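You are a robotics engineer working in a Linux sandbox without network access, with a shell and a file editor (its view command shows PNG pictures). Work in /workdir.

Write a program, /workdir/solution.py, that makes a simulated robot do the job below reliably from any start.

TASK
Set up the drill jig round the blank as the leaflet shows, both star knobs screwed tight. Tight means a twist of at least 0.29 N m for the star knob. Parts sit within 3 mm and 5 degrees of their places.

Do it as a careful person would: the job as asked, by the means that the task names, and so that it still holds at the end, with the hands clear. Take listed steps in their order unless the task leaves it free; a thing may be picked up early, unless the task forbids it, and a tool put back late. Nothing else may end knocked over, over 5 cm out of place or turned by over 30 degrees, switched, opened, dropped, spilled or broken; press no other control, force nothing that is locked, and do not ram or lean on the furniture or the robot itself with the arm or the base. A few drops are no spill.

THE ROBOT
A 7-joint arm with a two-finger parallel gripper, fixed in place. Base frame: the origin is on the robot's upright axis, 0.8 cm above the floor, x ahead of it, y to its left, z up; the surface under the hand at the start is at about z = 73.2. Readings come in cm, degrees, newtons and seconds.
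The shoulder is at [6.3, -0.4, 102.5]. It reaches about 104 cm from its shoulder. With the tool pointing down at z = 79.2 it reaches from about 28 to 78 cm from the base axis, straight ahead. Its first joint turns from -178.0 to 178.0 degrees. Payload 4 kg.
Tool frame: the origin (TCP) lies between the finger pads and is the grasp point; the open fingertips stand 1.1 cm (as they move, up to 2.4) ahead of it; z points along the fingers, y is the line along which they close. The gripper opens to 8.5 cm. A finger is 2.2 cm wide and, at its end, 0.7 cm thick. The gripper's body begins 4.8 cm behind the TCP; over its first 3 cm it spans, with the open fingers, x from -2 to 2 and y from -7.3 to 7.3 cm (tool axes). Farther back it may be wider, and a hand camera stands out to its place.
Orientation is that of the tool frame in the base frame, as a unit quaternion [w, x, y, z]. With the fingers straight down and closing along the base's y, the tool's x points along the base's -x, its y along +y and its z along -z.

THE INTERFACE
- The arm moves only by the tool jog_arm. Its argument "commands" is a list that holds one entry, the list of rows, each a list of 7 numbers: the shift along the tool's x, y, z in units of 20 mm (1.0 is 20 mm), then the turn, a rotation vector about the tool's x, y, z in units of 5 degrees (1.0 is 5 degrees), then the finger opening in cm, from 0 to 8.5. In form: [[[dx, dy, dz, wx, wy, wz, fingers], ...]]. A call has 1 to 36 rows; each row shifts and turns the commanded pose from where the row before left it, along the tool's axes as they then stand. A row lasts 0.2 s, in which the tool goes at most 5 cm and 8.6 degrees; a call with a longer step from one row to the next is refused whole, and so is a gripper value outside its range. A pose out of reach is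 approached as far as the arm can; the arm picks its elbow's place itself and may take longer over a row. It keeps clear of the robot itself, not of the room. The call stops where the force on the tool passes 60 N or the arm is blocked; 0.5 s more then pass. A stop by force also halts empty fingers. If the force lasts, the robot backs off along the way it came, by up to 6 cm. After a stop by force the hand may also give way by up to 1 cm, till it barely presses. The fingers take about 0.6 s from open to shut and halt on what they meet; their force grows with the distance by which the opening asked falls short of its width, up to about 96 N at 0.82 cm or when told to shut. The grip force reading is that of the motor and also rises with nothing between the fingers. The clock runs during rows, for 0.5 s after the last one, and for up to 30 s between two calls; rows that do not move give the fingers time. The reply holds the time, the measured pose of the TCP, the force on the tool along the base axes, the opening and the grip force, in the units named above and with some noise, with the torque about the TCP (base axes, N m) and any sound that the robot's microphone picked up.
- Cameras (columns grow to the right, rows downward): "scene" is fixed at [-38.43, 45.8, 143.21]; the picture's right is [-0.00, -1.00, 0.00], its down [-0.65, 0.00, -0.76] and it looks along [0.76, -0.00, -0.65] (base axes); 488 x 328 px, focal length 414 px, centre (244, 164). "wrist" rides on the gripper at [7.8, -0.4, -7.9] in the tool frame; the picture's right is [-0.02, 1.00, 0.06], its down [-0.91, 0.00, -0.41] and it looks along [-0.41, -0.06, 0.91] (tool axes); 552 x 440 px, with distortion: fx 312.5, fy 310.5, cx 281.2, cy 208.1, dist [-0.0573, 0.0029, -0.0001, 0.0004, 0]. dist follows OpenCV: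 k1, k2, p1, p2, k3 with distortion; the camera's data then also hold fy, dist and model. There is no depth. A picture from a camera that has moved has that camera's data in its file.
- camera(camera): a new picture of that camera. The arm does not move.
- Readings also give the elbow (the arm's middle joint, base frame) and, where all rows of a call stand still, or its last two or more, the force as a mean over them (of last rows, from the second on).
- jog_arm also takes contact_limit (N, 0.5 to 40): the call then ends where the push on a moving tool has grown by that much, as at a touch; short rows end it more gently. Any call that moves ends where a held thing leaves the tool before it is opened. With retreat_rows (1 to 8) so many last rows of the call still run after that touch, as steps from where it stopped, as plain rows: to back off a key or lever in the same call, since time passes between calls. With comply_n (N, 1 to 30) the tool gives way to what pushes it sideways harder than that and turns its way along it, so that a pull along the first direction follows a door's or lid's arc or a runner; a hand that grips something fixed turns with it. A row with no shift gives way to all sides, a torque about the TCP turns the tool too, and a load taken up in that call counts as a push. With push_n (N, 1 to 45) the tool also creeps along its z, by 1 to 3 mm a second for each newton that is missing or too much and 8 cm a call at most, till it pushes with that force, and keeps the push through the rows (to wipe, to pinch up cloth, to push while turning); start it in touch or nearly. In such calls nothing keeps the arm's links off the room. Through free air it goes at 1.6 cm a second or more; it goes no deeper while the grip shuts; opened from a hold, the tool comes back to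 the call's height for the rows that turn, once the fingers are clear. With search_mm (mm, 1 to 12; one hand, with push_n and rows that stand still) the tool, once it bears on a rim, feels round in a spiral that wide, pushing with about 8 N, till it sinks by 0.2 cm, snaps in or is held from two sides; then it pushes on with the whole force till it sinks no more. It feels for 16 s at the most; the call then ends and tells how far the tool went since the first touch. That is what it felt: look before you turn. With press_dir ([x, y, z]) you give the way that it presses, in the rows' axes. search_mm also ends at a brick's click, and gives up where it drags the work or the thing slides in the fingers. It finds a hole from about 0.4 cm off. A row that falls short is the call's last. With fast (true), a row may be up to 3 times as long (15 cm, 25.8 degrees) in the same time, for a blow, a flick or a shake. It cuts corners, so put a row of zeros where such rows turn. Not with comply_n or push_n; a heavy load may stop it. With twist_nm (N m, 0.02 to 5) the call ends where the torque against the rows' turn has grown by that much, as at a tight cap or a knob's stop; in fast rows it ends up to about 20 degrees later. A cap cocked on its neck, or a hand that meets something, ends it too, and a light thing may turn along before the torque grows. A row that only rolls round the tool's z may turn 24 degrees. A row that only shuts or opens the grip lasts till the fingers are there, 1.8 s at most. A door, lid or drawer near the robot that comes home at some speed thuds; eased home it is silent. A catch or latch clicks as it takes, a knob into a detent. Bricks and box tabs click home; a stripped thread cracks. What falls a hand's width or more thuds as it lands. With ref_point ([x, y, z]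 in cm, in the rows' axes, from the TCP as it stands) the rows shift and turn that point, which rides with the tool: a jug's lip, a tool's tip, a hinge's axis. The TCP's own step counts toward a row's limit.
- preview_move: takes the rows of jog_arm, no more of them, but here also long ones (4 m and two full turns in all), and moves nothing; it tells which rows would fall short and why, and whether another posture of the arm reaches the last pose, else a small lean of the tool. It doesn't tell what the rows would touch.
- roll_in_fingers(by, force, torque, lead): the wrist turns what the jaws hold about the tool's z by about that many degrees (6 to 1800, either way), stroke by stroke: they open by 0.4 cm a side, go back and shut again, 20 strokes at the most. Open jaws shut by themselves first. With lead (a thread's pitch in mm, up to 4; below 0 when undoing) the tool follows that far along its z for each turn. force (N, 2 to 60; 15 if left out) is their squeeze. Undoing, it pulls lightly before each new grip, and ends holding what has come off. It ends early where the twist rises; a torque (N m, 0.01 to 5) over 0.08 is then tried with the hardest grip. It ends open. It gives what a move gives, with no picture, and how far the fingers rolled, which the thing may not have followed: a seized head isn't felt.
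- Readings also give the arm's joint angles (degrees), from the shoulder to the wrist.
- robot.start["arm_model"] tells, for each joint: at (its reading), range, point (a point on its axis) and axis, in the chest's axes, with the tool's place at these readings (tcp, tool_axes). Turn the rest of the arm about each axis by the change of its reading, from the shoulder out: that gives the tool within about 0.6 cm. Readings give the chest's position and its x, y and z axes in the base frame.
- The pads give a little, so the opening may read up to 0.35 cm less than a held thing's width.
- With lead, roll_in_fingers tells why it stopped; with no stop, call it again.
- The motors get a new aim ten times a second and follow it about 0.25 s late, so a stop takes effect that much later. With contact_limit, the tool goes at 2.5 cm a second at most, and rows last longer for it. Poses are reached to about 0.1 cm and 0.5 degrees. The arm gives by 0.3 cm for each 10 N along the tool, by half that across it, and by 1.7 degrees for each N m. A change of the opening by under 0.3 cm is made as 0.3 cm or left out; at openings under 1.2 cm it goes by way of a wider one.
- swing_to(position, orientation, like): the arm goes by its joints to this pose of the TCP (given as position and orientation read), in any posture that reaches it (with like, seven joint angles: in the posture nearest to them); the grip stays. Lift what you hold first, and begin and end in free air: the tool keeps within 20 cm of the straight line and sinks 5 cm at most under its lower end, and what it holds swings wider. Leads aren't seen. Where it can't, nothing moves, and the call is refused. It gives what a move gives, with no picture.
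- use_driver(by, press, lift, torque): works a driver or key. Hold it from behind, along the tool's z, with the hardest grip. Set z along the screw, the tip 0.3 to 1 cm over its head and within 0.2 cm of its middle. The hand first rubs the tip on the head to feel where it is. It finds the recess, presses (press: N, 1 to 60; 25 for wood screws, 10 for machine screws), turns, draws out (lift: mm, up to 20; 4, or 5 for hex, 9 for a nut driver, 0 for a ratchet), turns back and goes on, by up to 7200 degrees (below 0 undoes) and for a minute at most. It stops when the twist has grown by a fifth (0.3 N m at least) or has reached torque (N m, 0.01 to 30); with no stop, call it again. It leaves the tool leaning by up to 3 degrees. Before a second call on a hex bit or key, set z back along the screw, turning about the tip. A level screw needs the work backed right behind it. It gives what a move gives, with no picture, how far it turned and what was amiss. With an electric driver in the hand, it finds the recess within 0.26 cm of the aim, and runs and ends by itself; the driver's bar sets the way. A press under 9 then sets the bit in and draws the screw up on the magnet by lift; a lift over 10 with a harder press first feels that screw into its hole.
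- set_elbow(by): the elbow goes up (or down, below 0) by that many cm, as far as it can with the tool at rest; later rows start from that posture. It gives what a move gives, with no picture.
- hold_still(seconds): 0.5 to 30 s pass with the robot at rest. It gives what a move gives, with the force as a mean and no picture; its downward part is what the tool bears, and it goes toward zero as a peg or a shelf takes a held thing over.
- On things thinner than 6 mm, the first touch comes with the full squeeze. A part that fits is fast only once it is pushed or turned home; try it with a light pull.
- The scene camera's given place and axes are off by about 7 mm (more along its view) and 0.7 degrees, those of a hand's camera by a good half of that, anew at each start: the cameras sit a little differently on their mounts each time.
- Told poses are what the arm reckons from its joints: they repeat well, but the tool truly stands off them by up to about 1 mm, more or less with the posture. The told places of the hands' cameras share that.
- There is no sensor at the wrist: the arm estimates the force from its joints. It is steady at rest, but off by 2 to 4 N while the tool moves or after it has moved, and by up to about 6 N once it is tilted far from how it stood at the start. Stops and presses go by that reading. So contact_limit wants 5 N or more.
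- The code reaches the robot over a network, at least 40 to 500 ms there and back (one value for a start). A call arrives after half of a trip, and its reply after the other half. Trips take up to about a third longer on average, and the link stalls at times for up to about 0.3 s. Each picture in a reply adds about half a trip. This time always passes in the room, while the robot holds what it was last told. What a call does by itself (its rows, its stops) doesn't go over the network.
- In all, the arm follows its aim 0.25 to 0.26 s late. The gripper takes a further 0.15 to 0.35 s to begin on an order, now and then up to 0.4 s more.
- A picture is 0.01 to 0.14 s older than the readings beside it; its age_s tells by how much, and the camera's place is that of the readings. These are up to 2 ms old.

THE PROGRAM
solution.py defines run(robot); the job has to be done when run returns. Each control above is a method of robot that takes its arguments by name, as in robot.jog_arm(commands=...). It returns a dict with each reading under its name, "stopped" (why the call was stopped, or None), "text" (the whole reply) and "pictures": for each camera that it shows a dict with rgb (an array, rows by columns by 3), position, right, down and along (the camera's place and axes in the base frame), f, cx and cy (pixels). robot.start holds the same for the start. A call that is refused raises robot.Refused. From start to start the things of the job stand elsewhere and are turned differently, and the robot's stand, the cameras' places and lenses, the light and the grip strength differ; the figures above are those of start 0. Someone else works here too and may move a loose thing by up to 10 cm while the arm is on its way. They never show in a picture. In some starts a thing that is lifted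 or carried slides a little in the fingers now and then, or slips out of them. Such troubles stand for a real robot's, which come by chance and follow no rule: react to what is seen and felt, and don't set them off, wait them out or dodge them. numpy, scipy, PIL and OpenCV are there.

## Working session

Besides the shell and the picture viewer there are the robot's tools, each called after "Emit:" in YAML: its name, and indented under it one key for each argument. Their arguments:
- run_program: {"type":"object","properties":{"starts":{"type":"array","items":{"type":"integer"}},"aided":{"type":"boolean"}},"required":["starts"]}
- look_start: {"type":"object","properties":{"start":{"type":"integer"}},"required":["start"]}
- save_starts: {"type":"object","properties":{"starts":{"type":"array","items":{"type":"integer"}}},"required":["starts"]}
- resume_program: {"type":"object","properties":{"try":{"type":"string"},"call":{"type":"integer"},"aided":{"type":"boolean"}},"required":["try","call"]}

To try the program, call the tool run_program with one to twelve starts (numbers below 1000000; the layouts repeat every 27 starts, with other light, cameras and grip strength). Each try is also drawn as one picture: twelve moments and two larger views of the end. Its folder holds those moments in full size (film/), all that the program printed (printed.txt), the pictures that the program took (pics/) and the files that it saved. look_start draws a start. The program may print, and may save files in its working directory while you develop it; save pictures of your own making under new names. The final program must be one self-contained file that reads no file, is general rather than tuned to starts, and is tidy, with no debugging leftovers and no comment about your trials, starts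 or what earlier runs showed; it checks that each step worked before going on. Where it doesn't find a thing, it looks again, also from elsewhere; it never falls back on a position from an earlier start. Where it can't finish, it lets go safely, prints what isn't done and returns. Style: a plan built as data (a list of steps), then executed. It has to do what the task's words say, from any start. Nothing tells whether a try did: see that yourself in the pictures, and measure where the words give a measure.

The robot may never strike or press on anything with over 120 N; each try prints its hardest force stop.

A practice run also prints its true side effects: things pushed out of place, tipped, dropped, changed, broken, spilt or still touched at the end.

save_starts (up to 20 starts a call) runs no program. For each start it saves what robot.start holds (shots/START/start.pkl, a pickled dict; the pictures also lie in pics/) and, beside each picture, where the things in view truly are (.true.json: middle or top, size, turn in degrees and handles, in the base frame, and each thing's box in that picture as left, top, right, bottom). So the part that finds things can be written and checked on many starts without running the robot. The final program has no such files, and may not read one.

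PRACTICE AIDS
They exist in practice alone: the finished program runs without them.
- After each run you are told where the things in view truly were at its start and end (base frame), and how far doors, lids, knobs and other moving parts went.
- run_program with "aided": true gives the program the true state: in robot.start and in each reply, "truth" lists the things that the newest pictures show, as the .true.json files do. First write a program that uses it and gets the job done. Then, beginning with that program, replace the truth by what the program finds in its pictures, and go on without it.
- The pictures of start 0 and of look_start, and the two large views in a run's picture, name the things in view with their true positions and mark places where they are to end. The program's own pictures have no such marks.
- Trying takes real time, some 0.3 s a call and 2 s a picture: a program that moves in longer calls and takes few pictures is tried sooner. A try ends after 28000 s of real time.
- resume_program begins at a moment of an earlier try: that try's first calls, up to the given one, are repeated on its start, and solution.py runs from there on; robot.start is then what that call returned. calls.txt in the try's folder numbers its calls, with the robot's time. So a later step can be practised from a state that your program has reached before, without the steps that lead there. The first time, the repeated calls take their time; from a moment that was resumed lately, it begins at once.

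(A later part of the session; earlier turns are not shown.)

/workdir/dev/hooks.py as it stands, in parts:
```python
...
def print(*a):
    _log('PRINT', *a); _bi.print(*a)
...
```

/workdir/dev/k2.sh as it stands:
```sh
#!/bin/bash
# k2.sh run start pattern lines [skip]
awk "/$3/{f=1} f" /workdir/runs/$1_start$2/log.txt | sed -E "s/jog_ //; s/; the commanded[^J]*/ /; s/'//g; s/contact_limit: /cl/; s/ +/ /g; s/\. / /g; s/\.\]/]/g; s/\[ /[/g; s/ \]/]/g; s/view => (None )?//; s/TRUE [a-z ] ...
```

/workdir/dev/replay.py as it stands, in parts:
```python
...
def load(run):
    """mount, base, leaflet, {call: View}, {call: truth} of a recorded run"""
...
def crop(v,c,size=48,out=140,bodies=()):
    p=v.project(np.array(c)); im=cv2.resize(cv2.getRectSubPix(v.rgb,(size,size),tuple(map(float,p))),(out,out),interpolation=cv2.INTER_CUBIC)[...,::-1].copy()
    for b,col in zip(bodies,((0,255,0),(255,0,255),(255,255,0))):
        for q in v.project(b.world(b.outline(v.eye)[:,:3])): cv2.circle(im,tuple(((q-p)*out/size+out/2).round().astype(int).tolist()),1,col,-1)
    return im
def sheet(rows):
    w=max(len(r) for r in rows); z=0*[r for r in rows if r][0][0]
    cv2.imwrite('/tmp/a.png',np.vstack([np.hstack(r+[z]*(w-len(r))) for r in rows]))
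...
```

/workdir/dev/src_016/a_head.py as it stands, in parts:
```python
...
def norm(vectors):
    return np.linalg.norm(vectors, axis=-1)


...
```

```bash
cd /workdir && cat > dev/t35.py <<'E'
import sys,re,glob
import numpy as np
# knob starts: height of TCP over base, error at see_held
for d in sorted(sum([glob.glob('runs/%s_start*'%r) for r in sys.argv[1:]],[])):
    L=open(d+'/log.txt').read().split('\n')
    m=[re.search(r'find_jig.*\[\s*\S+\s+\S+\s+([\d.]+)\s*\] y.* s([\d.]+)',l) for l in L if 'find_jig' in l]
    if not m or not m[-1]: continue
    lv,s=map(float,m[-1].groups()); out=[]
    for i,l in enumerate(L):
        if 'start_thread' in l:
            P=[re.search(r'<\[\s*(\S+)\s+(\S+)\s+([\d.]+)\s*\] \[\s*(\S+)\s+(\S+)\s+(\S+)\s*\]',x) for x in L[i-4:i]]
            if not all(P): continue
            P=np.array([[float(v) for v in p.groups()] for p in P])
            sh=[x for x in L[i-9:i] if 'see_held' in x][-1]
            hz=float(re.search(r'knob \[\s*\S+\s+\S+\s+(\S+?)\s*\]',sh)[1])
            w=np.array(re.findall(r'knob \[([^\]]*)\]',sh)[1].split(),float)
            e=re.search(r'err \[([^\]]*)\]',sh); e=np.array(e[1].split(),float)
            stud=w[:2]-e[:2]
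            out.append('%s z%.2f/%.2f e%.2f/%.2f'%(l.split()[-1][0],P[0,2]-hz-lv-7.3*s,P[1,2]-hz-lv-7.3*s,np.linalg.norm(P[0,:2]-stud),np.linalg.norm(P[1,:2]-stud)))
    if out: print(d[5:],'s%.2f'%s,'; '.join(out))
E
python3 dev/t35.py 013 014 016; python3 - <<'E'
import pickle
f=open('/workdir/runs/016_start41/log.pkl','rb'); n=-1
while True:
    try: name,k,o=pickle.load(f)
    except EOFError: break
    n+=1
    if n in (485,493): print([ (t['name'],t['centre'],t['foot_top_z'],t.get('tilt'),t.get('yaw')) for t in o['truth'] if 'knob' in t['name']])
    if n in (487,488): print(o['text'][:400])
E
```

```text
013_start11 s1.05 T z-0.17/-0.31 e0.11/0.19; T z-0.16/-0.23 e0.04/0.00
013_start13 s1.02 T z-0.30/-0.37 e0.14/0.09; T z-0.25/-0.32 e0.07/0.03
013_start14 s0.96 T z-0.13/-0.21 e0.01/0.03; T z-0.12/-0.28 e0.17/0.31
013_start16 s1.02 T z-0.07/-0.14 e0.16/0.12; T z-0.06/-0.11 e0.11/0.11
013_start18 s1.07 T z-0.06/-0.18 e0.07/0.16; T z-0.22/-0.26 e0.31/0.35
013_start22 s0.98 T z-0.17/-0.27 e0.06/0.02; T z-0.18/-0.30 e0.03/0.15
013_start24 s0.97 T z-0.19/-0.28 e0.26/0.15; T z-0.20/-0.27 e0.09/0.05
013_start26 s0.98 T z-0.13/-0.21 e0.11/0.08; T z-0.19/-0.31 e0.15/0.07
013_start4 s1.05 T z-0.15/-0.37 e0.10/0.09; T z-0.13/-0.19 e0.16/0.15
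013_start5 s1.01 T z-0.21/-0.29 e0.03/0.02; T z-0.21/-0.28 e0.08/0.08
014_start1 s1.07 T z0.08/0.04 e0.05/0.10; T z0.09/0.05 e0.09/0.05
014_start14 s0.96 T z-0.16/-0.19 e0.01/0.07; T z-0.09/-0.07 e0.10/0.31
014_start18 s1.07 F z-0.06/-0.05 e0.06/0.18; F z0.02/0.05 e0.31/0.23; F z0.04/0.04 e0.29/0.21; F z0.04/0.04 e0.29/0.23; F z0.03/0.03 e0.27/0.24; F z0.18/0.20 e0.09/0.25; F z0.20/0.21 e0.04/0.14; F z0.20/0.12 e0.08/0.08; F z0.23/0.22 e0.14/0.11; F z0.20/0.20 e0.12/0.11; T z-0.21/-0.26 e0.09/0.15; T z-0.17/-0.22 e0.18/0.18
014_start7 s0.98 F z0.12/0.12 e0.11/0.06; F z0.10/0.13 e0.03/0.11; T z0.14/-0.02 e0.36/0.04; T z-0.08/-0.11 e0.16/0.20
014_start8 s1.07 T z0.05/-0.07 e0.14/0.11; T z0.06/-0.07 e0.12/0.12
016_start14 s0.96 F z-0.14/-0.22 e0.09/0.11
016_start22 s0.98 T z-0.17/-0.25 e0.18/0.12; T z-0.18/-0.25 e0.10/0.13
016_start23 s1.03 T z-0.02/-0.19 e0.09/0.06; T z-0.03/-0.33 e0.04/0.11
016_start27 s0.94 T z-0.07/-0.34 e0.09/0.24; T z-0.15/-0.24 e0.07/0.02
016_start28 s1.07 T z0.17/0.06 e0.14/0.25; T z0.11/0.01 e0.06/0.04
016_start29 s1.04 T z-0.05/-0.20 e0.19/0.11; F z0.22/-0.08 e0.50/0.46; F z-0.11/-0.09 e0.29/0.37; F z-0.13/-0.09 e0.14/0.28; F z-0.15/-0.09 e0.03/0.14; F z-0.16/-0.10 e0.18/0.21; F z-0.01/-0.37 e0.31/0.17; F z-0.35/-0.39 e0.36/0.39; F z-0.37/-0.38 e0.14/0.17; F z-0.35/-0.36 e0.09/0.03; F z0.25/0.06 e0.28/0.23; F z0.04/-0.05 e0.14/0.28; T z-0.06/-0.27 e0.08/0.26
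016_start30 s0.96 T z-0.21/-0.29 e0.43/0.42; T z-0.23/-0.33 e0.10/0.09
016_start33 s1.00 T z-0.05/-0.12 e0.07/0.08; T z0.10/-0.07 e0.46/0.38
016_start4 s1.05 T z-0.19/-0.46 e0.16/0.20; T z-0.15/-0.23 e0.45/0.32
016_start41 s0.96 F z0.20/0.22 e0.17/0.31; F z0.19/0.19 e0.04/0.13; F z0.16/0.18 e0.07/0.36; T z0.17/-0.16 e0.11/0.12
016_start8 s1.07 F z-0.05/-0.12 e1.26/1.09; F z-0.03/-0.10 e0.95/0.85; F z-0.02/-0.01 e0.87/0.93; F z-0.10/-0.12 e1.45/1.32; F z-0.11/-0.20 e1.08/0.71; T z0.03/0.00 e0.06/0.03; T z0.08/0.01 e0.10/0.06
[('star knob', [7.5, 70.1, 75.5], [74.0, 77.0], 0, 88.0)]
t: 1015.3
position: [42.77, 57.3, 85.01]
orientation: [-0.003, 0.68, 0.733, 0.004]
wrist_force: [-0.5, -1.3, -0.4]
moment: [0.05, -0.25, 0.04]
opening: 3.81
grasp_force: 88.4
joint angles: [55.2, 62.0, -6.2, 39.9, 5.4, 77.8, 35.0]
elbow: [27.61, 30.21, 122.29]
joints allow a turn about the tool's z of: [220.0, -150.0]
chest position: [-0.01, 0.02, 102.48]
chest axes: [[1.0, 0.0, 0.0], [0.0, 1.0, 0
t: 1021.3
position: [42.85, 57.12, 85.03]
orientation: [0.001, -0.605, 0.797, -0.002]
wrist_force: [2.5, -2.1, 6.4]
moment: [-0.24, 0.36, 0.04]
opening: 3.81
grasp_force: 88.6
joint angles: [65.1, 62.9, 27.3, 40.2, -24.3, 80.5, -153.2]
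elbow: [22.4, 33.9, 121.39]
joints allow a turn about the tool's z of: [20.0, -350.0]
chest position: [-0.02, 0.0, 102.48]
chest axes: [[1.0, 0.0, 0.0001], [0.0, 1.
[('star knob', [7.5, 70.1, 75.5], [74.0, 77.0], 0, 88.0)]
```

```bash
cd /workdir && dev/k2.sh 016 8 'attempt #14' 34 | cut -c1-135; echo; dev/k2.sh 016 29 'insert #14' 200 | grep -vE "^ [0-9]+ t[0-9]+ n" | cut -c1-135 | head -48
```

```text
attempt #14:knob
pick <knob [42.85 69.65 74.47] y81.3 t0.0 m0.69> #14:knob
 467 t1042 n18 g6.6 -> <[42.2 69.67 82.95] [3.56 28.15 -.07]> F[2 1 0] M0.04] op6.60/0 J20,-68]
 refind <knob [42.91 69.75 74.47] y80.8 t0.0 m0.61> ERR [.01 .05 -.03] tilt 0 yaw -129.0
 469 t1044 n5 g5.6 {cl12} -> <[42.25 69.69 81.28] [3.56 28.13 -.06]> F[2 1 -0] M0.18] op5.60/0 J21,-69]
 470 t1047 n8 g5.6 {cl12} -> <[42.28 69.68 78.28] [3.18 27.8 .04]> F[2 1 0] M0.19] op5.60/0 J22,-70]
 471 t1049 n1 g0.0 -> <[42.28 69.68 78.3] [3.27 27.8 .13]> F[2 1 0] M0.19] op4.16/84 J22,-70]
 close_on => None <knob [-1.23 0 3.68] y-78.9 t152.2 m0.61>
set_down
 472 t1053 n17 g0.0 -> <[33.18 56.3 79.35] [90.42 27.74 -.02]> F[1 1 -2] M0.18] op4.16/84 J94,16]
 473 t1057 n14 g0.0 {cl6} -> <[33.1 56.39 78.25] [90.42 27.58 -.02]> F[1 -0 -0] M0.5] op4.16/84 as was asked J94,16]
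 474 t1059 n1 g5.3 -> <[33.09 56.39 78.25] [90.42 27.58 -.02]> F[1 -0 -1] M0.49] op5.32/0 J94,16]
 475 t1060 n5 g5.3 -> <[33.09 56.35 82.26] [90.38 27.56 -.18]> F[2 1 -0] M0.12] op5.32/0 J94,17]
pick <knob [33.14 56.89 74.47] y168.0 t0.0 m0.61> #14:knob
 477 t1066 n11 g6.6 -> <[33.23 56.87 82.88] [65.66 .03 .25]> F[-0 -0 -1] M0.1] op6.52/0 J60,5]
 refind <knob [33.12 56.94 74.47] y167.0 t0.0 m0.58> ERR [.02 -.16 -.03] tilt 0 yaw -43.0
 479 t1068 n4 g5.6 {cl12} -> <[33.09 56.9 81.26] [66.08 -.03 .16]> F[0 0 -1] M0.3] op5.52/0 J60,5]
 480 t1070 n8 g5.6 {cl12} -> <[33.11 57.04 78.45] [66.08 .07 -.32]> F[0 -0 -1] M0.28] op5.52/0 J61,5]
 481 t1072 n1 g0.0 -> <[33.1 57.03 78.46] [66.08 .07 -.32]> F[0 -1 -2] M0.22] op4.20/86 J62,5]
 close_on => None <knob [-.08 -0 3.99] y-100.9 t179.9 m0.58>
insert #14:knob
 482 t1075 n29 g0.0 -> <[45.03 53.3 80.63] [69.89 .09 -.07]> F[0 1 -0] M0.21] op0.00/62 topped in row 11: the held thing left the tool 
PRINT Picture 9 of the leaflet: the knob left the fingers.
let_go
 483 t1076 n1 g1.1 -> <[45.01 53.31 80.6] [69.89 .12 -.23]> F[0 0 -0] M0.26] op1.08/0 J50,18]
 484 t1078 n6 g1.1 -> <[45.09 53.26 92.47] [69.89 .03 -.16]> F[1 -0 -1] M0.11] op1.08/0 J40,18]
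 inspect => <knob [47.47 56.46 74.72] y29.4 t13.6 m0.56> ERR [.43 .78 2.02] tilt 63 yaw 159.0
 survey => None 
attempt #14:knob
pick <knob [47.47 56.46 74.72] y29.4 t13.6 m0.56> #14:knob
 508 t1154 n21 g6.6 -> <[48 56.21 83.19] [32.28 16.35 7.19]> F[0 1 -0] M0.09] op6.52/0 J67,-22]
 refind <knob [47.47 56.46 74.72] y29.4 t13.6 m0.56> ERR [.43 .78 2.02] tilt 63 yaw 159.0
 510 t1155 n4 g5.6 {cl12} -> <[47.79 56.04 81.46] [31.89 16.17 7.16]> F[1 -1 -0] M0.37] op5.52/0 J68,-23]
 511 t1158 n8 g5.6 {cl12} -> <[48 56.22 78.58] [31.75 16.6 7.42]> F[1 1 -0] M0.34] op5.52/0 J69,-23]

insert #14:knob
 see_held<knob [40.31 47.5 82.97] y96.3 t0.2 m0.57>ERR [.01 0 2.67] tilt 0 yaw 171.0
 track_jig <jig base [33.93 54.38 74.25] y132.7 t0.0 m1.00> ERR [.03 .08 .05] tilt 0 yaw -47.0
 start_thread => True 
 388 t811 roll n1 g0.0 {by: 1080, torque: .35} -> <[40.23 47.44 84.65] [-140.38 -.56 -.53]> F[2 1 0] M-.09] op6.05/0 750.0 J74,-173]
 390 t873 roll n1 g0.0 {by: 1080, torque: .35} -> <[40.29 47.41 84.61] [-130.97 -.54 -.63]> F[0 -0 1] M-.27] op6.09/0 710.0 J73,-165]
 392 t942 roll n1 g0.0 {by: 1080, torque: .35} -> <[40.12 47.14 84.63] [-22.73 -0 0]> F[1 -0 1] M0.04] op6.09/0 TIGHT 656.0 J73,-73]
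 394 t955 roll n1 g0.0 {by: 15, torque: .65} -> <[39.87 46.73 84.89] [-28.96 .11 -.44]> F[0 1 1] M-.09] op6.11/0 TIGHT 1.0 J73,-78]
 track_jig <jig base [34.42 54.56 74.23] y129.8 t0.0 m0.67> ERR [.72 .66 .03] tilt 0 yaw -50.0
PRINT Picture 9 of the leaflet: the knob is not in its seat.
let_go
 inspect => <knob [46.59 23.33 74.45] y125.7 t11.8 m0.84> ERR [-.05 -.2 .25] tilt 0 yaw 35.0
 survey => None 
attempt #14:knob
pick <knob [46.59 23.33 74.45] y125.7 t11.8 m0.84> #14:knob
 refind <knob [46.59 23.33 74.45] y125.7 t11.8 m0.84> ERR [-.05 -.2 .25] tilt 0 yaw 35.0
 close_on => None <knob [.13 0 3.88] y-180.0 t179.7 m0.84>
insert #14:knob
 see_held<knob [39.74 46.54 82.93] y-87.0 t0.4 m0.55>ERR [.04 .25 .63] tilt 14 yaw -178.0
PRINT Picture 9 of the leaflet: the jig is not where it was.
let_go
set_down
 inspect => <knob [43.82 38.22 74.47] y165.5 t12.7 m0.85> ERR [.2 .02 .27] tilt 0 yaw 136.0
 survey => None 
attempt #14:knob
pick <knob [43.82 38.22 74.47] y165.5 t12.7 m0.85> #14:knob
 refind <knob [43.82 38.22 74.47] y165.5 t12.7 m0.85> ERR [.2 .02 .27] tilt 0 yaw 136.0
 close_on => None <knob [-.07 0 3.93] y-143.8 t179.9 m0.85>
insert #14:knob
 see_held<knob [42.12 49.1 82.91] y-124.1 t1.1 m0.46>ERR [.1 .19 .71] tilt 12 yaw -156.0
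PRINT Picture 9 of the leaflet: the jig is not where it was.
let_go
set_down
set_down
 inspect => <knob [48.58 47.78 74.42] y28.4 t9.9 m0.66> ERR [.06 .04 .22] tilt 0 yaw 177.0
 inspect => <knob [49.09 46.96 74.62] y148.8 t21.8 m0.76> ERR [.33 -.33 .42] tilt 0 yaw 177.0
 survey => None 
attempt #14:knob
pick <knob [48.58 47.78 74.42] y28.4 t9.9 m0.66> #14:knob
 refind 
PRINT Picture 9 of the leaflet: the knob is not where it was.
let_go
 inspect => <knob [44.41 51.1 80.98] y-2.0 t9.3 m0.74> ERR [.07 .05 .68] tilt 0 yaw -174.0
 survey => None 
attempt #14:knob
 527 t1356 roll n1 g0.0 {by: 1080, torque: .35} -> <[44.08 51.01 84.74] [50.93 .05 .1]> F[-0 -0 1] M-.12] op6.11/0 TIGHT 2.0 J56,-4]
 529 t1370 roll n1 g0.0 {by: 15, torque: .65} -> <[44.09 50.99 84.87] [29.66 .17 .19]> F[-0 0 1] M-.07] op6.11/0 15.0 J57,-23]
 531 t1382 roll n1 g0.0 {by: 15, torque: .65} -> <[44.11 51.02 84.83] [29.55 -.17 -.19]> F[0 1 2] M-.09] op6.11/0 TIGHT .0 J56,-24]
```

```bash
cd /workdir && cat dev/replay.py; grep -n "def " src/b_vision.py
```

```text
# offline replay of a recorded run: R=records(dir); views(dir) gives (call number, View, truth)
exec(open('/workdir/dev/common.py').read())
def records(d):
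    f=open(d+'/log.pkl','rb'); R=[]
    while True:
        try: R.append(pickle.load(f))
        except Exception: return R
def dec(o):
    o=dict(o); o['pictures']={c:{**p,'rgb':cv2.imdecode(p['rgb'],1)} for c,p in o.get('pictures',{}).items()}; return o
def pic(R,n): return dec(R[n][2])['pictures']['wrist']['rgb'][...,::-1].copy()
if __name__=='__main__' and len(sys.argv)>2 and sys.argv[0].endswith('replay.py'):
    ims=[]; cache={}
    for a in sys.argv[2:]:
        d,ns=a.split(':'); R=cache.setdefault(d,records(glob.glob('/workdir/runs/%s_start%s'%tuple(d.split('/')))[0]))
        for n in ns.split(','):
            im=pic(R,int(n)); cv2.putText(im,d+':'+n,(5,20),0,.7,(0,255,0),2); ims.append(im)
    c=min(len(ims),int(sys.argv[1])); ims+=[0*ims[0]]*(-len(ims)%c); im=np.vstack([np.hstack(ims[i:i+c]) for i in range(0,len(ims),c)])
    k=min(1,1500/im.shape[1]); cv2.imwrite('/tmp/a.png',cv2.resize(im,None,fx=k,fy=k,interpolation=cv2.INTER_AREA))
def load(run):
    """mount, base, leaflet, {call: View}, {call: truth} of a recorded run"""
    R=records('/workdir/runs/%s_start%s'%tuple(run.split('/'))); st=dec(R[0][2]); m=Mount(st,st['pictures']['wrist']); P={}; T={}
    for i,(n,k,o) in enumerate(R):
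        op=o.get('opening',None) if 'opening' in o else op
        if n=='camera' and k['camera']=='wrist': P[i]=(dec(o)['pictures']['wrist'],op); T[i]=o.get('truth')
    b=spot_base(View(st['pictures']['scene']),Chart([6,0],np.eye(3),100,100,.3),75.8); ks=list(P)
    V=[View(P[i][0],m,P[i][1]) for i in ks[:6]]
    base=calibrate(m,[s for s in [(v,outline_base(v,b.top)) for v in V] if s[1]])
    lf=find_leaflet(V,base,heading(base.at-[6,0,0]))
    class Lazy(dict):
        def __missing__(s,i): v=View(P[i][0],m,P[i][1]); v.mask(lf.points); v.rgb=P[i][0]['rgb']; return v
    Z=Lazy(); return m,base,lf,Table([Z[k] for k in ks[6:14]],Chart(lf.at-10*lf.axes[:,0],lf.axes,30,46,.12),base),ks,Z,T,R
def crop(v,c,size=48,out=140,bodies=()):
    p=v.project(np.array(c)); im=cv2.resize(cv2.getRectSubPix(v.rgb,(size,size),tuple(map(float,p))),(out,out),interpolation=cv2.INTER_CUBIC)[...,::-1].copy()
    for b,col in zip(bodies,((0,255,0),(255,0,255),(255,255,0))):
        for q in v.project(b.world(b.outline(v.eye)[:,:3])): cv2.circle(im,tuple(((q-p)*out/size+out/2).round().astype(int).tolist()),1,col,-1)
    return im
def sheet(rows):
    w=max(len(r) for r in rows); z=0*[r for r in rows if r][0][0]
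    cv2.imwrite('/tmp/a.png',np.vstack([np.hstack(r+[z]*(w-len(r))) for r in rows]))
def fallen(run,file='fallen'):
    d=pickle.load(open('/workdir/dev/%s.pkl'%file,'rb'))[run]; m=Mount(d['start'],d['start']['pictures']['wrist']); m.set_error(d['err']); lf=Leaflet(*d['lf']); V=[]
    for p in d['P']: v=View(p,m,8.5); v.mask(lf.points); v.rgb=p['rgb']; V.append(v)
    return Body(BASE,*d['base']),lf,Table(V[:8],Chart(lf.at-10*lf.axes[:,0],lf.axes,30,46,.12),Body(BASE,*d['base'])),V[:8],V[8:],d['T']
def mosaic(chart,views,z):
    lay=[chart.lay(v,z) for v in views]; w=np.array([b/(1+norm((chart.points-v.eye)[...,:2])) for (a,b),v in zip(lay,views)]).argmax(0)
    return np.take_along_axis(np.array([a*b[...,None] for a,b in lay]),w[None,...,None],0)[0].clip(0,255).astype(np.uint8)[...,::-1].copy()
def bench_of(run):
    """a Fitter on a kinematic stand-in with the bench as the run's first survey saw it (cached)"""
    import hashlib; m,base,lf,table,ks,Z,T,R=load(run); V=[Z[k] for k in ks[6:14]]; chart=Chart(lf.at-10*lf.axes[:,0],lf.axes,30,46,.12)
    fn='/tmp/parts_%s.pkl'%run.replace('/','_'); K={k.name:k for k in NAME.values()}
    if not os.path.exists(fn): pickle.dump([(b.kind.name,b.at,b.axes,b.scale,b.match) for b in find_parts(V,chart,base,table,[s.kind for s in PLAN])],open(fn,'wb'))
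    r,f=make(int(run.split('/')[1])%27); b=f.bench; b.base,b.leaflet,b.table=base,lf,table; b.loose=[Body(K[n],*a) for n,*a in pickle.load(open(fn,'rb'))]
    b.clutter=find_clutter(V,chart,[base]+b.loose,table); return r,f,V,chart
3:def tool_pose(reading):
8:def camera_pose(picture):
13:def lookup(plane, pixels):
18:def edge_vectors(image):
25:def correlate(field, offsets, tangents):
40:    def __init__(self, reading, picture):
45:    def set_error(self, error):
52:    def __init__(self, picture, mount=None, opening=WIDE):
66:    def mask(self, points):
70:    def without(self, bodies):
78:    def mask_fingers(self):
88:    def edges(self):
92:    def eye(self):
95:    def project(self, points):
105:    def sees(self, pixels):
109:    def colours(self, pixels):
113:    def sample(self, points):
118:    def seek_edges(self, points, tangents, reach):
133:    def finger_edges(self):
144:def fit(body, views, slack, reaches=(5, 3, 2), others=(), frame=np.eye(3), mount=None):
154:    def apply(trial):
159:    def pixels_of(trial):
196:    def __init__(self, centre, axes, depth, breadth, cell):
201:    def place(self, column, row, height):
204:    def lay(self, view, height):
208:    def edge_field(self, views, height):
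214:    def match_face(self, field, body, yaws):
227:def spot_base(view, chart, height):
244:def outline_base(view, near):
256:def calibrate(mount, sights):
263:    def apply(x):
267:    def misses(x):
276:def find_leaflet(views, base, outward):
278:    def rise(grid):
285:    def lower_edge(yaw):
301:def tint(colours):
311:    def __init__(self, views, chart, base):
322:    def margin(self, points):
326:    def border(self):
331:def colour_miss(body, views, table):
355:def candidates(chart, field, model, count, allowed=True):
365:def confirm(body, views, table, rise=0.):
376:def find_parts(views, chart, base, table, wanted):
397:def strange_pixels(view, bodies, table):
399:    def cover(points):
403:    def like_most(region, shade):
418:def spot_colour(model, views, chart, bodies, table):
435:def attitudes(kind):
445:def match_attitudes(model, centre, spots, views):
467:def stem_excess(pin, views):
480:def find_fallen(model, centre, views, table, others, tries):
497:def find_clutter(views, chart, bodies, table):
```

```bash
cd /workdir && sed -n 1,215p src/b_vision.py
```

```text
# ---------------------------------------------------------------- pictures

def tool_pose(reading):
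    w, x, y, z = reading["orientation"]
    return Pose(np.array(reading["position"], float), Rotation.from_quat([x, y, z, w]).as_matrix())


def camera_pose(picture):
    axes = np.array([picture["right"], picture["down"], picture["along"]]).T
    return np.array(picture["position"], float), Rotation.from_matrix(axes).as_matrix()


def lookup(plane, pixels):
    columns, rows = (pixels[..., i].round().clip(0, plane.shape[1 - i] - 1).astype(int) for i in (0, 1))
    return plane[rows, columns]


def edge_vectors(image):
    """A picture's edges as vectors of their doubled angle, up to 1 long."""
    dx, dy = (cv2.Sobel(image, cv2.CV_32F, i, 1 - i, scale=1 / 8) for i in (1, 0))
    xx, yy, xy = (np.einsum("ijk,ijk->ij", a, b) for a, b in ((dx, dx), (dy, dy), (dx, dy)))
    return np.stack([xx - yy, 2 * xy]) / (xx + yy + 50)


def correlate(field, offsets, tangents):
    """For each cell of a field of edge vectors: how well an outline round it fits."""
    half = int(np.abs(offsets).max()) + 1
    columns, rows = (offsets + half).round().astype(int).T
    doubled, score = 2 * np.radians(heading(tangents.T) + 90), 0
    for plane, values in zip(field, (np.cos(doubled), np.sin(doubled))):
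        kernel = np.zeros((2 * half + 1,) * 2, np.float32)
        np.add.at(kernel, (rows, columns), values / len(offsets))
        score = score + cv2.filter2D(plane, -1, kernel, borderType=cv2.BORDER_CONSTANT)
    return score


class Mount:
    """The hand camera's told place on the tool, and its error (shift, turn) in the camera's axes."""

    def __init__(self, reading, picture):
        tool, (eye, axes) = tool_pose(reading), camera_pose(picture)
        self.at, self.axes = tool.local(eye), tool.axes.T @ axes
        self.set_error(np.zeros(6))

    def set_error(self, error):
        self.error, self.twist = error, turn(error[3:])


class View:
    """A picture with its camera; with a mount, one of the hand camera."""

    def __init__(self, picture, mount=None, opening=WIDE):
        self.image = cv2.GaussianBlur(np.asarray(picture["rgb"], np.float32), (0, 0), .8)
        self.focal = np.array([picture["f"], picture.get("fy", picture["f"])])
        self.centre = np.array([picture["cx"], picture["cy"]])
        self.lens = picture.get("dist", np.zeros(5))
        self.told_eye, self.told_axes = camera_pose(picture)
        self.mount, self.opening = mount, opening
        self.clear = np.zeros(self.image.shape[:2], np.uint8)
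        self.clear[3:-3, 3:-3] = 1
        if mount:
            axes = self.told_axes @ mount.axes.T
            self.tool = Pose(self.told_eye - axes @ mount.at, axes)
            self.mask_fingers()

    def mask(self, points):
        """Ignore the part of the picture that a convex thing covers."""
        cv2.fillConvexPoly(self.clear, cv2.convexHull(self.project(points).round().astype(np.int32)), 0)

    def without(self, bodies):
        view = copy(self)
        view.clear = self.clear.copy()
        for body in bodies:
            view.mask(body.skin())
        view.clear = cv2.erode(view.clear, np.ones((9, 9)))
        return view

    def mask_fingers(self):
        pad, tip = self.opening / 2, tip_reach(self.opening)
        slack = .1 if self.mount.error.any() else .6
        for side in (-1, 1):
            for half, thick, near, far in ((1.1, 1.2, 0, -4), (2, 3.2, -3.8, -8)):
                box = np.array([[x * (half + slack), side * y, tip + z] for x in (-1, 1)
                                for y in (pad - slack, pad + thick + slack) for z in (near + slack, far)])
                self.mask(self.tool.world(box))

    @cached_property
    def edges(self):
        return edge_vectors(self.image) * self.clear

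    @property
    def eye(self):
        return self.told_eye + self.told_axes @ self.mount.error[:3] if self.mount else self.told_eye

    def project(self, points):
        axes = self.told_axes @ self.mount.twist if self.mount else self.told_axes
        p = (points - self.eye) @ axes
        depth = np.maximum(p[..., 2], .5)
        x, y = p[..., 0] / depth, p[..., 1] / depth
        k1, k2, p1, p2, k3 = self.lens
        r2 = np.minimum(x * x + y * y, 2.5)
        gain = 1 + r2 * (k1 + r2 * (k2 + r2 * k3)) + 2 * (p1 * y + p2 * x)
        return np.stack([x * gain + p2 * r2, y * gain + p1 * r2], -1) * self.focal + self.centre

    def sees(self, pixels):
        """Whether pixels lie in the picture and are not masked."""
        return lookup(self.clear, pixels) > 0

    def colours(self, pixels):
        return cv2.remap(self.image, pixels.astype(np.float32), None, cv2.INTER_CUBIC,
                         borderMode=cv2.BORDER_REPLICATE)

    def sample(self, points):
        """The colours of those points that are in sight."""
        pixels = self.project(points)
        return self.colours(pixels[None])[0][self.sees(pixels)]

    def seek_edges(self, points, tangents, reach):
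        """For each edge point: its pixel, normal, distance to the picture's edge and that edge's weight."""
        pixels = self.project(points)
        along = self.project(points + .01 * tangents) - pixels
        normals = along[:, ::-1] * [1, -1] / (norm(along)[:, None] + 1e-12)
        steps = np.arange(-reach - 1.5, reach + 1.51, .5)
        profile = self.colours(pixels[:, None] + normals[:, None] * steps[:, None])
        slope = norm(profile[:, 2:] - profile[:, :-2])
        before, here, after, steps = slope[:, :-2], slope[:, 1:-1], slope[:, 2:], steps[2:-2]
        peak = (here >= before) & (here > after)
        best = (peak * np.sqrt(here) * np.exp(-.5 * (steps / reach) ** 2)).argmax(1)
        before, here, after, peak = (a[np.arange(len(best)), best] for a in (before, here, after, peak))
        offset = steps[best] + .25 * peak * (before - after) / np.minimum(before - 2 * here + after, -1e-6)
        return pixels, normals, offset, peak * np.clip((here - 2) / 8, 0, 1)

    def finger_edges(self):
        """The pale side faces of the open fingers, as marks that are fixed to the tool."""
        edges, pad = [], self.opening / 2
        for side in (-1, 1):
            edges += [segment((1.1, side * (pad + y), -2), (1.1, side * (pad + y), .6)) for y in (.16, .68)]
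            edges += [segment((1.1, side * (pad + .2), .75), (1.1, side * (pad + .64), .75), .1),
                      segment((1.1, side * (pad - .12), .75), (-1.1, side * (pad - .12), .75))]
        edges = np.vstack(edges)
        return self.tool.world(edges[:, :3]), edges[:, 3:] @ self.tool.axes.T


def fit(body, views, slack, reaches=(5, 3, 2), others=(), frame=np.eye(3), mount=None):
    """Move a body till its outline lies on the pictures' edges.

    slack tells how far it may shift (3), turn (3) and scale (1). Other bodies may hide it.
    With a mount, the camera's error is fitted too.
    """
    slack = np.concatenate([slack, np.zeros(7 - len(slack)), np.full(6, .7 if mount else 0.)])
    free, change = np.flatnonzero(slack), np.zeros(13)
    error, match = mount.error if mount else None, 0.

    def apply(trial):
        if mount:
            mount.set_error(error + trial[7:])
        return body.moved(trial, frame)

    def pixels_of(trial):
        moved = apply(trial)
        return np.vstack([v.project(moved.world(p) if rides else p) for v, p, rides in marks])

    for reach in reaches:
        now, marks, found = apply(change), [], []
        for view in views:
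            edges = now.outline(view.eye)
            points = now.world(edges[:, :3])
            seen = view.sees(view.project(points))
            for other in others:
                seen &= ~other.hides(points, view.eye, .12)
            if seen.sum() >= 12:
                marks.append((view, edges[seen, :3], True))
                found.append(view.seek_edges(points[seen], edges[seen, 3:] @ now.axes.T, reach))
            if mount:
                points, tangents = view.finger_edges()
                marks.append((view, points, False))
                found.append(view.seek_edges(points, tangents, reach))
        if not found:
            return replace(body, match=0.)
        pixels, normals, offsets, strengths = (np.concatenate(part) for part in zip(*found))
        slopes = np.stack([((pixels_of(change + 1e-4 * np.eye(13)[i]) - pixels) * normals).sum(1) / 1e-4
                           for i in free], 1)
        step = np.zeros(len(free))
        for i in range(1, 9):
            weights = .3 * strengths / (1 + ((offsets - slopes @ step) / max(.5, reach / i)) ** 2)
            step = np.linalg.solve(slopes.T @ (slopes * weights[:, None]) + np.diag(slack[free] ** -2.),
                                   slopes.T @ (weights * offsets) - change[free] / slack[free] ** 2)
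        change[free] += step
        match = np.mean(strengths * np.clip(1.35 - .65 * np.abs(offsets - slopes @ step), 0, 1))
    return replace(apply(change), match=match)


class Chart:
    """A level grid onto which pictures are laid, as if seen from straight above."""

    def __init__(self, centre, axes, depth, breadth, cell):
        xs, ys = np.meshgrid(np.arange(-depth, depth, cell), np.arange(-breadth, breadth, cell))
        self.points = np.dstack([xs, ys]) @ axes[:, :2].T + [*centre[:2], 0]
        self.axes, self.cell = axes, cell

    def place(self, column, row, height):
        return self.points[0, 0] + self.axes @ [column * self.cell, row * self.cell, height]

    def lay(self, view, height):
        pixels = view.project(self.points + height * UP)
        return view.colours(pixels), view.sees(pixels)

    def edge_field(self, views, height):
        """The edges that the views agree on at a height."""
        laid = [self.lay(view, height) for view in views]
        count = np.maximum(sum(seen for _, seen in laid), 1.5)
        return (sum(edge_vectors(image) * seen for image, seen in laid) / count).astype(np.float32)

    def match_face(self, field, body, yaws):
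        """For each cell: how well a body's face fits the edge field there, and at which yaw."""
```

```bash
cd /workdir && sed -n 328,510p src/b_vision.py; for s in 8 29 41 14; do echo $s; grep -B6 "inspect <star" runs/016_start$s/log.txt | grep -E "pic|inspect" | awk '/pic/{printf "%s ",$1} /inspect/{sub(/.*=> <star knob /,""); print}' | cut -c1-120; done
```

```text
        return np.vstack([np.linspace(corners[i - 1], corners[i], 30) for i in range(4)])


def colour_miss(body, views, table):
    """How far a body is from its kind's colour. Faces glint, so a wall counts more for the brightness."""
    kind, tints = body.kind, []
    for view in views:
        if kind.block:
            face = wall = np.array([[x, y, 1] for x in np.linspace(-.4, .4, 9) for y in (-.35, .35)]) * kind.block
        else:
            face = ring(kind.face * UP, .36 * kind.width)[:, :3]
            wall = [rot_z(heading(body.local(view.eye)) + angle) @ [.45 * kind.width, 0, max(kind.face - .6, .2)]
                    for angle in range(-40, 41, 10)]
            if abs((view.eye - body.top) @ body.axes[:, 2]) < .6 * norm(view.eye - body.top):
                face = wall
        ground = tint(view.sample(np.vstack([ring(body.at, r + kind.width / 2)[:, :3] for r in (3, 7)])))
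        ground = ground[norm(ground[:, :2] - table.tint) < .15]
        face, wall = (tint(view.sample(body.world(spots))) for spots in (face, wall))
        if len(face) > 6 and len(wall) and len(ground) > 12:
            face, wall, ground = (np.median(samples, 0) for samples in (face, wall, ground))
            tints.append([*face[:2], (face[2] + 2 * wall[2]) / 3 - ground[2]])
    if not tints:
        return 1.
    seen = np.median(tints, 0)
    return norm([2, 2, 1] * (seen - seen.clip(*np.transpose(kind.tints))))


def candidates(chart, field, model, count, allowed=True):
    """The places where a standing part's face fits the edge field best."""
    yaws = np.arange(0, 180, 1.5) if model.kind.block else np.arange(0, 60, 10) if model.kind.lobes else [0]
    score, yaw = chart.match_face(field, model, yaws)
    peaks = np.argwhere((score == ndimage.maximum_filter(score, int(2 / chart.cell))) & (score > .3) & allowed)
    peaks = sorted(peaks, key=lambda cell: -score[tuple(cell)])[:count]
    return [replace(model, at=chart.place(column, row, model.at[2]), axes=rot_z(yaw[row, column]))
            for row, column in peaks]


def confirm(body, views, table, rise=0.):
    """Fit a candidate in the nearest views and rate it by its outline and its colour."""
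    rim = body.world(body.face_edges()[:, :3])
    views = sorted((view for view in views if view.sees(view.project(rim)).mean() > .4),
                   key=lambda view: norm(view.eye - body.at))[:3]
    spin = 3 if body.kind.block or body.kind.lobes else 0
    body = fit(body, views, [.5, .5, rise, 0, 0, spin], (4, 3, 2))
    matches = [fit(body, [view], [.15, .15], (2, 2)).match for view in views]
    return replace(body, match=np.mean(matches or 0) - .6 * colour_miss(body, views, table))


def find_parts(views, chart, base, table, wanted):
    """The standing parts of the wanted kinds; where kinds compete for a place, the best fit wins."""
    fields, found = {}, []
    for large in (True, False):
        taken = [body.distance(chart.points + body.middle[2] * UP) for body in [base, *found]]
        allowed, rated = np.min(taken, 0) > .6, []
        for kind in (kind for kind in dict.fromkeys(wanted) if bool(kind.block) == large):
            for lift in {0, kind.rest}:
                model = replace(base, kind=kind, at=base.at + lift * UP, axes=np.eye(3))
                level = kind.face + lift
                if level not in fields:
                    fields[level] = chart.edge_field(views, model.top[2])
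                rated += [confirm(body, views, table, .3 if kind.rest else 0)
                          for body in candidates(chart, fields[level], model, 3 if large else 12, allowed)]
        for body in sorted(rated, key=lambda body: -body.match):
            spare = sum(other.kind is body.kind for other in found) < wanted.count(body.kind)
            if spare and body.match > .5 and all(norm((other.at - body.at)[:2]) > 1.5 for other in found):
                found.append(body)
    return found


def strange_pixels(view, bodies, table):
    """The pixels over the table that show neither the table nor a known thing."""
    def cover(points):
        hull = cv2.convexHull(view.project(points).round().astype(np.int32))
        return cv2.fillConvexPoly(0 * view.clear, hull, 1) & view.clear > 0

    def like_most(region, shade):
        usual = np.median(colours[region], 0) if region.any() else np.ones(3)
        return region & (colours @ usual > .992 * lengths * norm(usual)) & (lengths > shade * norm(usual))

    colours, strange = view.image + 8, cover(table.border())
    lengths = norm(colours)
    strange &= ~like_most(strange, 0)
    for body in bodies:
        if body.kind.block:
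            strange &= ~like_most(cover(body.skin()), .5 if body.kind is BLANK else 0)
        for x, r, foot, top in body.kind.drums:
            strange &= ~cover(body.world(np.vstack([ring((x, 0, z), r + .4)[:, :3] for z in (foot, top + .3)])))
    return strange


def spot_colour(model, views, chart, bodies, table):
    """The places, best first, where a kind's colour shows on an unknown thing."""
    spots = np.array([chart.points[::3, ::3] + (model.at[2] + height) * UP for height in np.arange(.5, 8.1, .75)])
    total = count = 0
    for view in views:
        tints = tint(view.image)
        tints[..., 2] -= np.median(tints[..., 2][view.clear > 0])
        misses = np.abs(tints - tints.clip(*np.transpose(model.kind.tints)))
        alike = (strange_pixels(view, bodies, table) & (norm(misses[..., :2]) < .06)) * np.exp(-2 * misses[..., 2])
        share = cv2.GaussianBlur(np.float32(alike), (0, 0), .4 * model.size * view.focal[0] / (view.eye - model.at)[2])
        pixels = view.project(spots)
        total, count = total + view.sees(pixels) * lookup(share, pixels), count + view.sees(pixels)
    score = total / np.maximum(count, 2) * (1 - .03 * (spots[..., 2] - model.at[2]))
    peaks = (score == ndimage.maximum_filter(score, (23, 9, 9))) & (score > .03)
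    return list(spots[peaks][np.argsort(-score[peaks])])


def attitudes(kind):
    """Attitudes that sample the ways in which a part may have come to rest."""
    if kind.block:
        return Rotation.from_euler("ZYX", list(product(range(0, 180, 6), range(-28, 29, 14), (-25, 0, 25))), True).as_matrix()
    return [rot_z(yaw) @ turn([0, tip, 0]) @ rot_z(spin)
            for tip in range(0, 181 if len(kind.drums) > 1 else 91, 18)
            for yaw in np.linspace(0, 360, int(1 + 20 * np.sin(np.radians(tip))), endpoint=False)
            for spin in ((0, 30) if kind.lobes else (0,))]


def match_attitudes(model, centre, spots, views):
    """For each attitude of a part, the spot round a centre where its outline fits the views best."""
    fields, found = [], []
    for view in views:
        origin, zoom = view.project(centre), (2.5 if model.kind.block else 7) * norm(view.eye - centre) / view.focal[0]
        cells = (zoom * (view.project(spots) - origin)).round().astype(int)
        half = np.abs(cells).max() + 40
        warp = np.column_stack([zoom * np.eye(2), half - zoom * origin])
        field = [cv2.warpAffine(cv2.GaussianBlur(plane, (0, 0), .5 / zoom), warp, (2 * half + 1,) * 2) for plane in view.edges]
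        fields.append((view, origin, zoom, field, (cells[:, 1] + half, cells[:, 0] + half)))
    count = np.maximum(sum(view.sees(view.project(spots)) for view in views), 2)
    for axes in attitudes(model.kind):
        body, score = model.posed(centre, axes), 0
        for view, origin, zoom, field, cells in fields:
            edges = body.outline(view.eye)
            pixels, ahead = (view.project(body.world(edges[:, :3] + step * edges[:, 3:])) for step in (0, .01))
            score = score + correlate(field, zoom * (pixels - origin), ahead - pixels)[cells]
        score = score / count * (spots[:, 2] + body.skin()[:, 2].min() - centre[2] > model.at[2] - .4)
        found.append(replace(body.posed(spots[score.argmax()], axes), match=score.max()))
    return found


def stem_excess(pin, views):
    """By how much more steel shows at a lying pin's stem than at its tip, which is thinner."""
    excess = 0
    for view in views:
        sight = pin.local(view.eye)
        across = np.outer(np.linspace(-.9, .9, 37), rot_z(heading(sight))[:, 1])
        for sign in (-1, 1):
            strips = np.array([across + (1.7 - sign * along) * UP for along in np.linspace(1.05, 1.5, 6)])
            white = view.colours(view.project(pin.world(strips))).min(-1)
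            excess += sign * (white - np.percentile(white, 35)).clip(0).mean() * max(0, .5 - abs(sight[2]) / norm(sight))
    return excess


def find_fallen(model, centre, views, table, others, tries):
    """The best fit of a part in any attitude round a place; the model stands on the table."""
    spots = centre + (np.indices((21, 21, 21)).reshape(3, -1).T / 10 - 1) * (np.array([1.2, 1.2, 2.2]) + model.size / 3)
    views = sorted(views, key=lambda view: (not view.sees(view.project(centre)), norm(view.eye - centre)))[:3]
    others = [other for other in others if other.distance(centre) < model.size + 6]
    best = replace(model, match=0.)
    for body in sorted(match_attitudes(model, centre, spots, views), key=lambda body: -body.match)[:tries]:
        spin = 12 if body.kind.block or body.kind.lobes else 0
        body = fit(body, views, [.5, .5, .5, 12, 12, spin], (10, 6, 3, 2) if body.kind.block else (5, 3, 2), others, body.axes)
        body.match -= .6 * colour_miss(body, views, table)
        if body.kind is PIN:
            body.match += np.clip(stem_excess(body, views) / 100, -.06, .06)
        if body.match > best.match and body.skin()[:, 2].min() > model.at[2] - .5 and not any(o.cuts(body) for o in others):
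            best = body
    return best


def find_clutter(views, chart, bodies, table):
    """Points on the edges of unknown things, at every height at which the views agree on them."""
    views, points = [view.without(bodies) for view in views], []
    apart = np.min([body.distance(chart.points + body.top[2] * UP) for body in bodies
                    if body.at[2] < table.at[2] + .7], 0) > 1.1
    for height in np.arange(.4, 3.7, .4):
        cells = np.hypot(*chart.edge_field(views, table.at[2] + height)) > .55
        labels, _ = ndimage.label(cells & apart & (table.margin(chart.points) > 1.2 + height / 2), np.ones((3, 3)))
        cells = (labels > 0) & (np.bincount(labels.ravel())[labels] > 20)
        points.append(chart.points[cells][::4] + (table.at[2] + height) * UP)
    return np.vstack(points)


8
502 505 507 [47.47 56.46 74.72] y29.4 t13.6 m0.56> TRUE star knob err [0.43 0.78 2.02] tilt 63 yaw 159.0
585 588 590 [60.18 26.43 75.77] y66.1 t67.6 m0.69> TRUE star knob err [-0.05 -0.13  2.67] tilt 62 yaw 180.0
29
415 418 420 [46.59 23.33 74.45] y125.7 t11.8 m0.84> TRUE star knob err [-0.05 -0.2   0.25] tilt 0 yaw 35.0
451 454 456 [43.82 38.22 74.47] y165.5 t12.7 m0.85> TRUE star knob err [0.2  0.02 0.27] tilt 0 yaw 136.0
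487 490 492 [48.58 47.78 74.42] y28.4 t9.9 m0.66> TRUE star knob err [0.06 0.04 0.22] tilt 0 yaw 177.0
494 496 498 [49.09 46.96 74.62] y148.8 t21.8 m0.76> TRUE star knob err [ 0.33 -0.33  0.42] tilt 0 yaw 177.0
519 522 524 [44.41 51.1  80.98] y-2.0 t9.3 m0.74> TRUE thick washer err [0.07 0.05 0.68] tilt 0 yaw -174.0
554 557 559 [48.63 47.78 74.44] y-152.5 t11.2 m0.73> TRUE star knob err [0.09 0.02 0.24] tilt 0 yaw 177.0
627 630 632 [19.22 54.13 74.4 ] y157.1 t9.1 m0.79> TRUE star knob err [ 0.1  -0.08  0.2 ] tilt 0 yaw -53.0
698 701 703 [36.3  43.43 74.4 ] y140.3 t8.9 m0.73> TRUE star knob err [ 0.06 -0.08  0.2 ] tilt 0 yaw -69.0
41
474 476 478 [32.8  55.19 74.18] y9.4 t8.5 m0.76> TRUE rest button err [-2.62 -7.07 -0.52] tilt 0 yaw 48.0
14
407 409 411 [32.72 56.57 80.94] y155.1 t9.7 m0.74> TRUE thick washer err [0.09 0.02 1.34] tilt 0 yaw -6.0
445 447 449 [31.16 55.17 80.14] y-7.2 t8.7 m0.79> TRUE thick washer err [-0.13 -0.01  0.54] tilt 0 yaw -27.0
```

```bash
cd /workdir && cat > dev/t36.py <<'E'
exec(open('/workdir/dev/replay.py').read())
rows=[]; D=[]
for run,cases in (('016/29',[((415,418,420),(46.64,23.53),35),((451,454,456),(43.6,38.2),136),((627,630,632),(19.1,54.2),-53),((698,701,703),(36.2,43.5),-69),((487,490,492),(48.5,47.75),177)]),('016/8',[((502,505,507),(47.2,56),None),((585,588,590),(60.5,27),None)]),('016/41',[((474,476,478),(32.8,55.2),0)])):
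    m,base,lf,table,ks,Z,T,R=load(run)
    for ns,xy,yaw in cases:
        V=[Z[n] for n in ns]; c=np.array([*xy,base.at[2]+1.6])
        t=[t for n in ns for t in (T[n] or []) if 'knob' in t['name'] and norm(t['centre']-c)<3]
        if t: c=np.array(t[0]['centre']); print(run,t[0])
        D.append((base,table,V,c,t[0] if t else None))
        if len(rows)<2 or yaw is None: rows.append([crop(v,c,90,330) for v in V])
sheet(rows)
import dill
E
sed -i 's/^import dill//' dev/t36.py; python3 dev/t36.py | cut -c1-250
```

```text
016/29 {'name': 'star knob', 'centre': [46.5, 23.8, 75.9], 'size': [4.2, 4.2, 3.3], 'yaw': 35.0, 'tilt': 0, 'foot_top_z': [74.2, 77.5]}
016/29 {'name': 'star knob', 'centre': [43.3, 38.3, 75.9], 'size': [4.2, 4.2, 3.3], 'yaw': 136.0, 'tilt': 0, 'foot_top_z': [74.2, 77.5]}
016/29 {'name': 'star knob', 'centre': [18.9, 54.3, 75.9], 'size': [4.2, 4.2, 3.3], 'yaw': -53.0, 'tilt': 0, 'foot_top_z': [74.2, 77.5]}
016/29 {'name': 'star knob', 'centre': [36.1, 43.7, 75.9], 'size': [4.2, 4.2, 3.3], 'yaw': -69.0, 'tilt': 0, 'foot_top_z': [74.2, 77.5]}
016/29 {'name': 'star knob', 'centre': [48.3, 47.6, 75.9], 'size': [4.2, 4.2, 3.3], 'yaw': 177.0, 'tilt': 0, 'foot_top_z': [74.2, 77.5]}
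016/8 {'name': 'star knob', 'centre': [47.4, 55.7, 76.2], 'size': [4.3, 4.3, 3.4], 'yaw': 159.0, 'tilt': 63, 'foot_top_z': [72.7, 79.6]}
016/8 {'name': 'star knob', 'centre': [60.1, 28.0, 76.2], 'size': [4.3, 4.3, 3.4], 'yaw': 180.0, 'tilt': 62, 'foot_top_z': [73.1, 79.2]}
```

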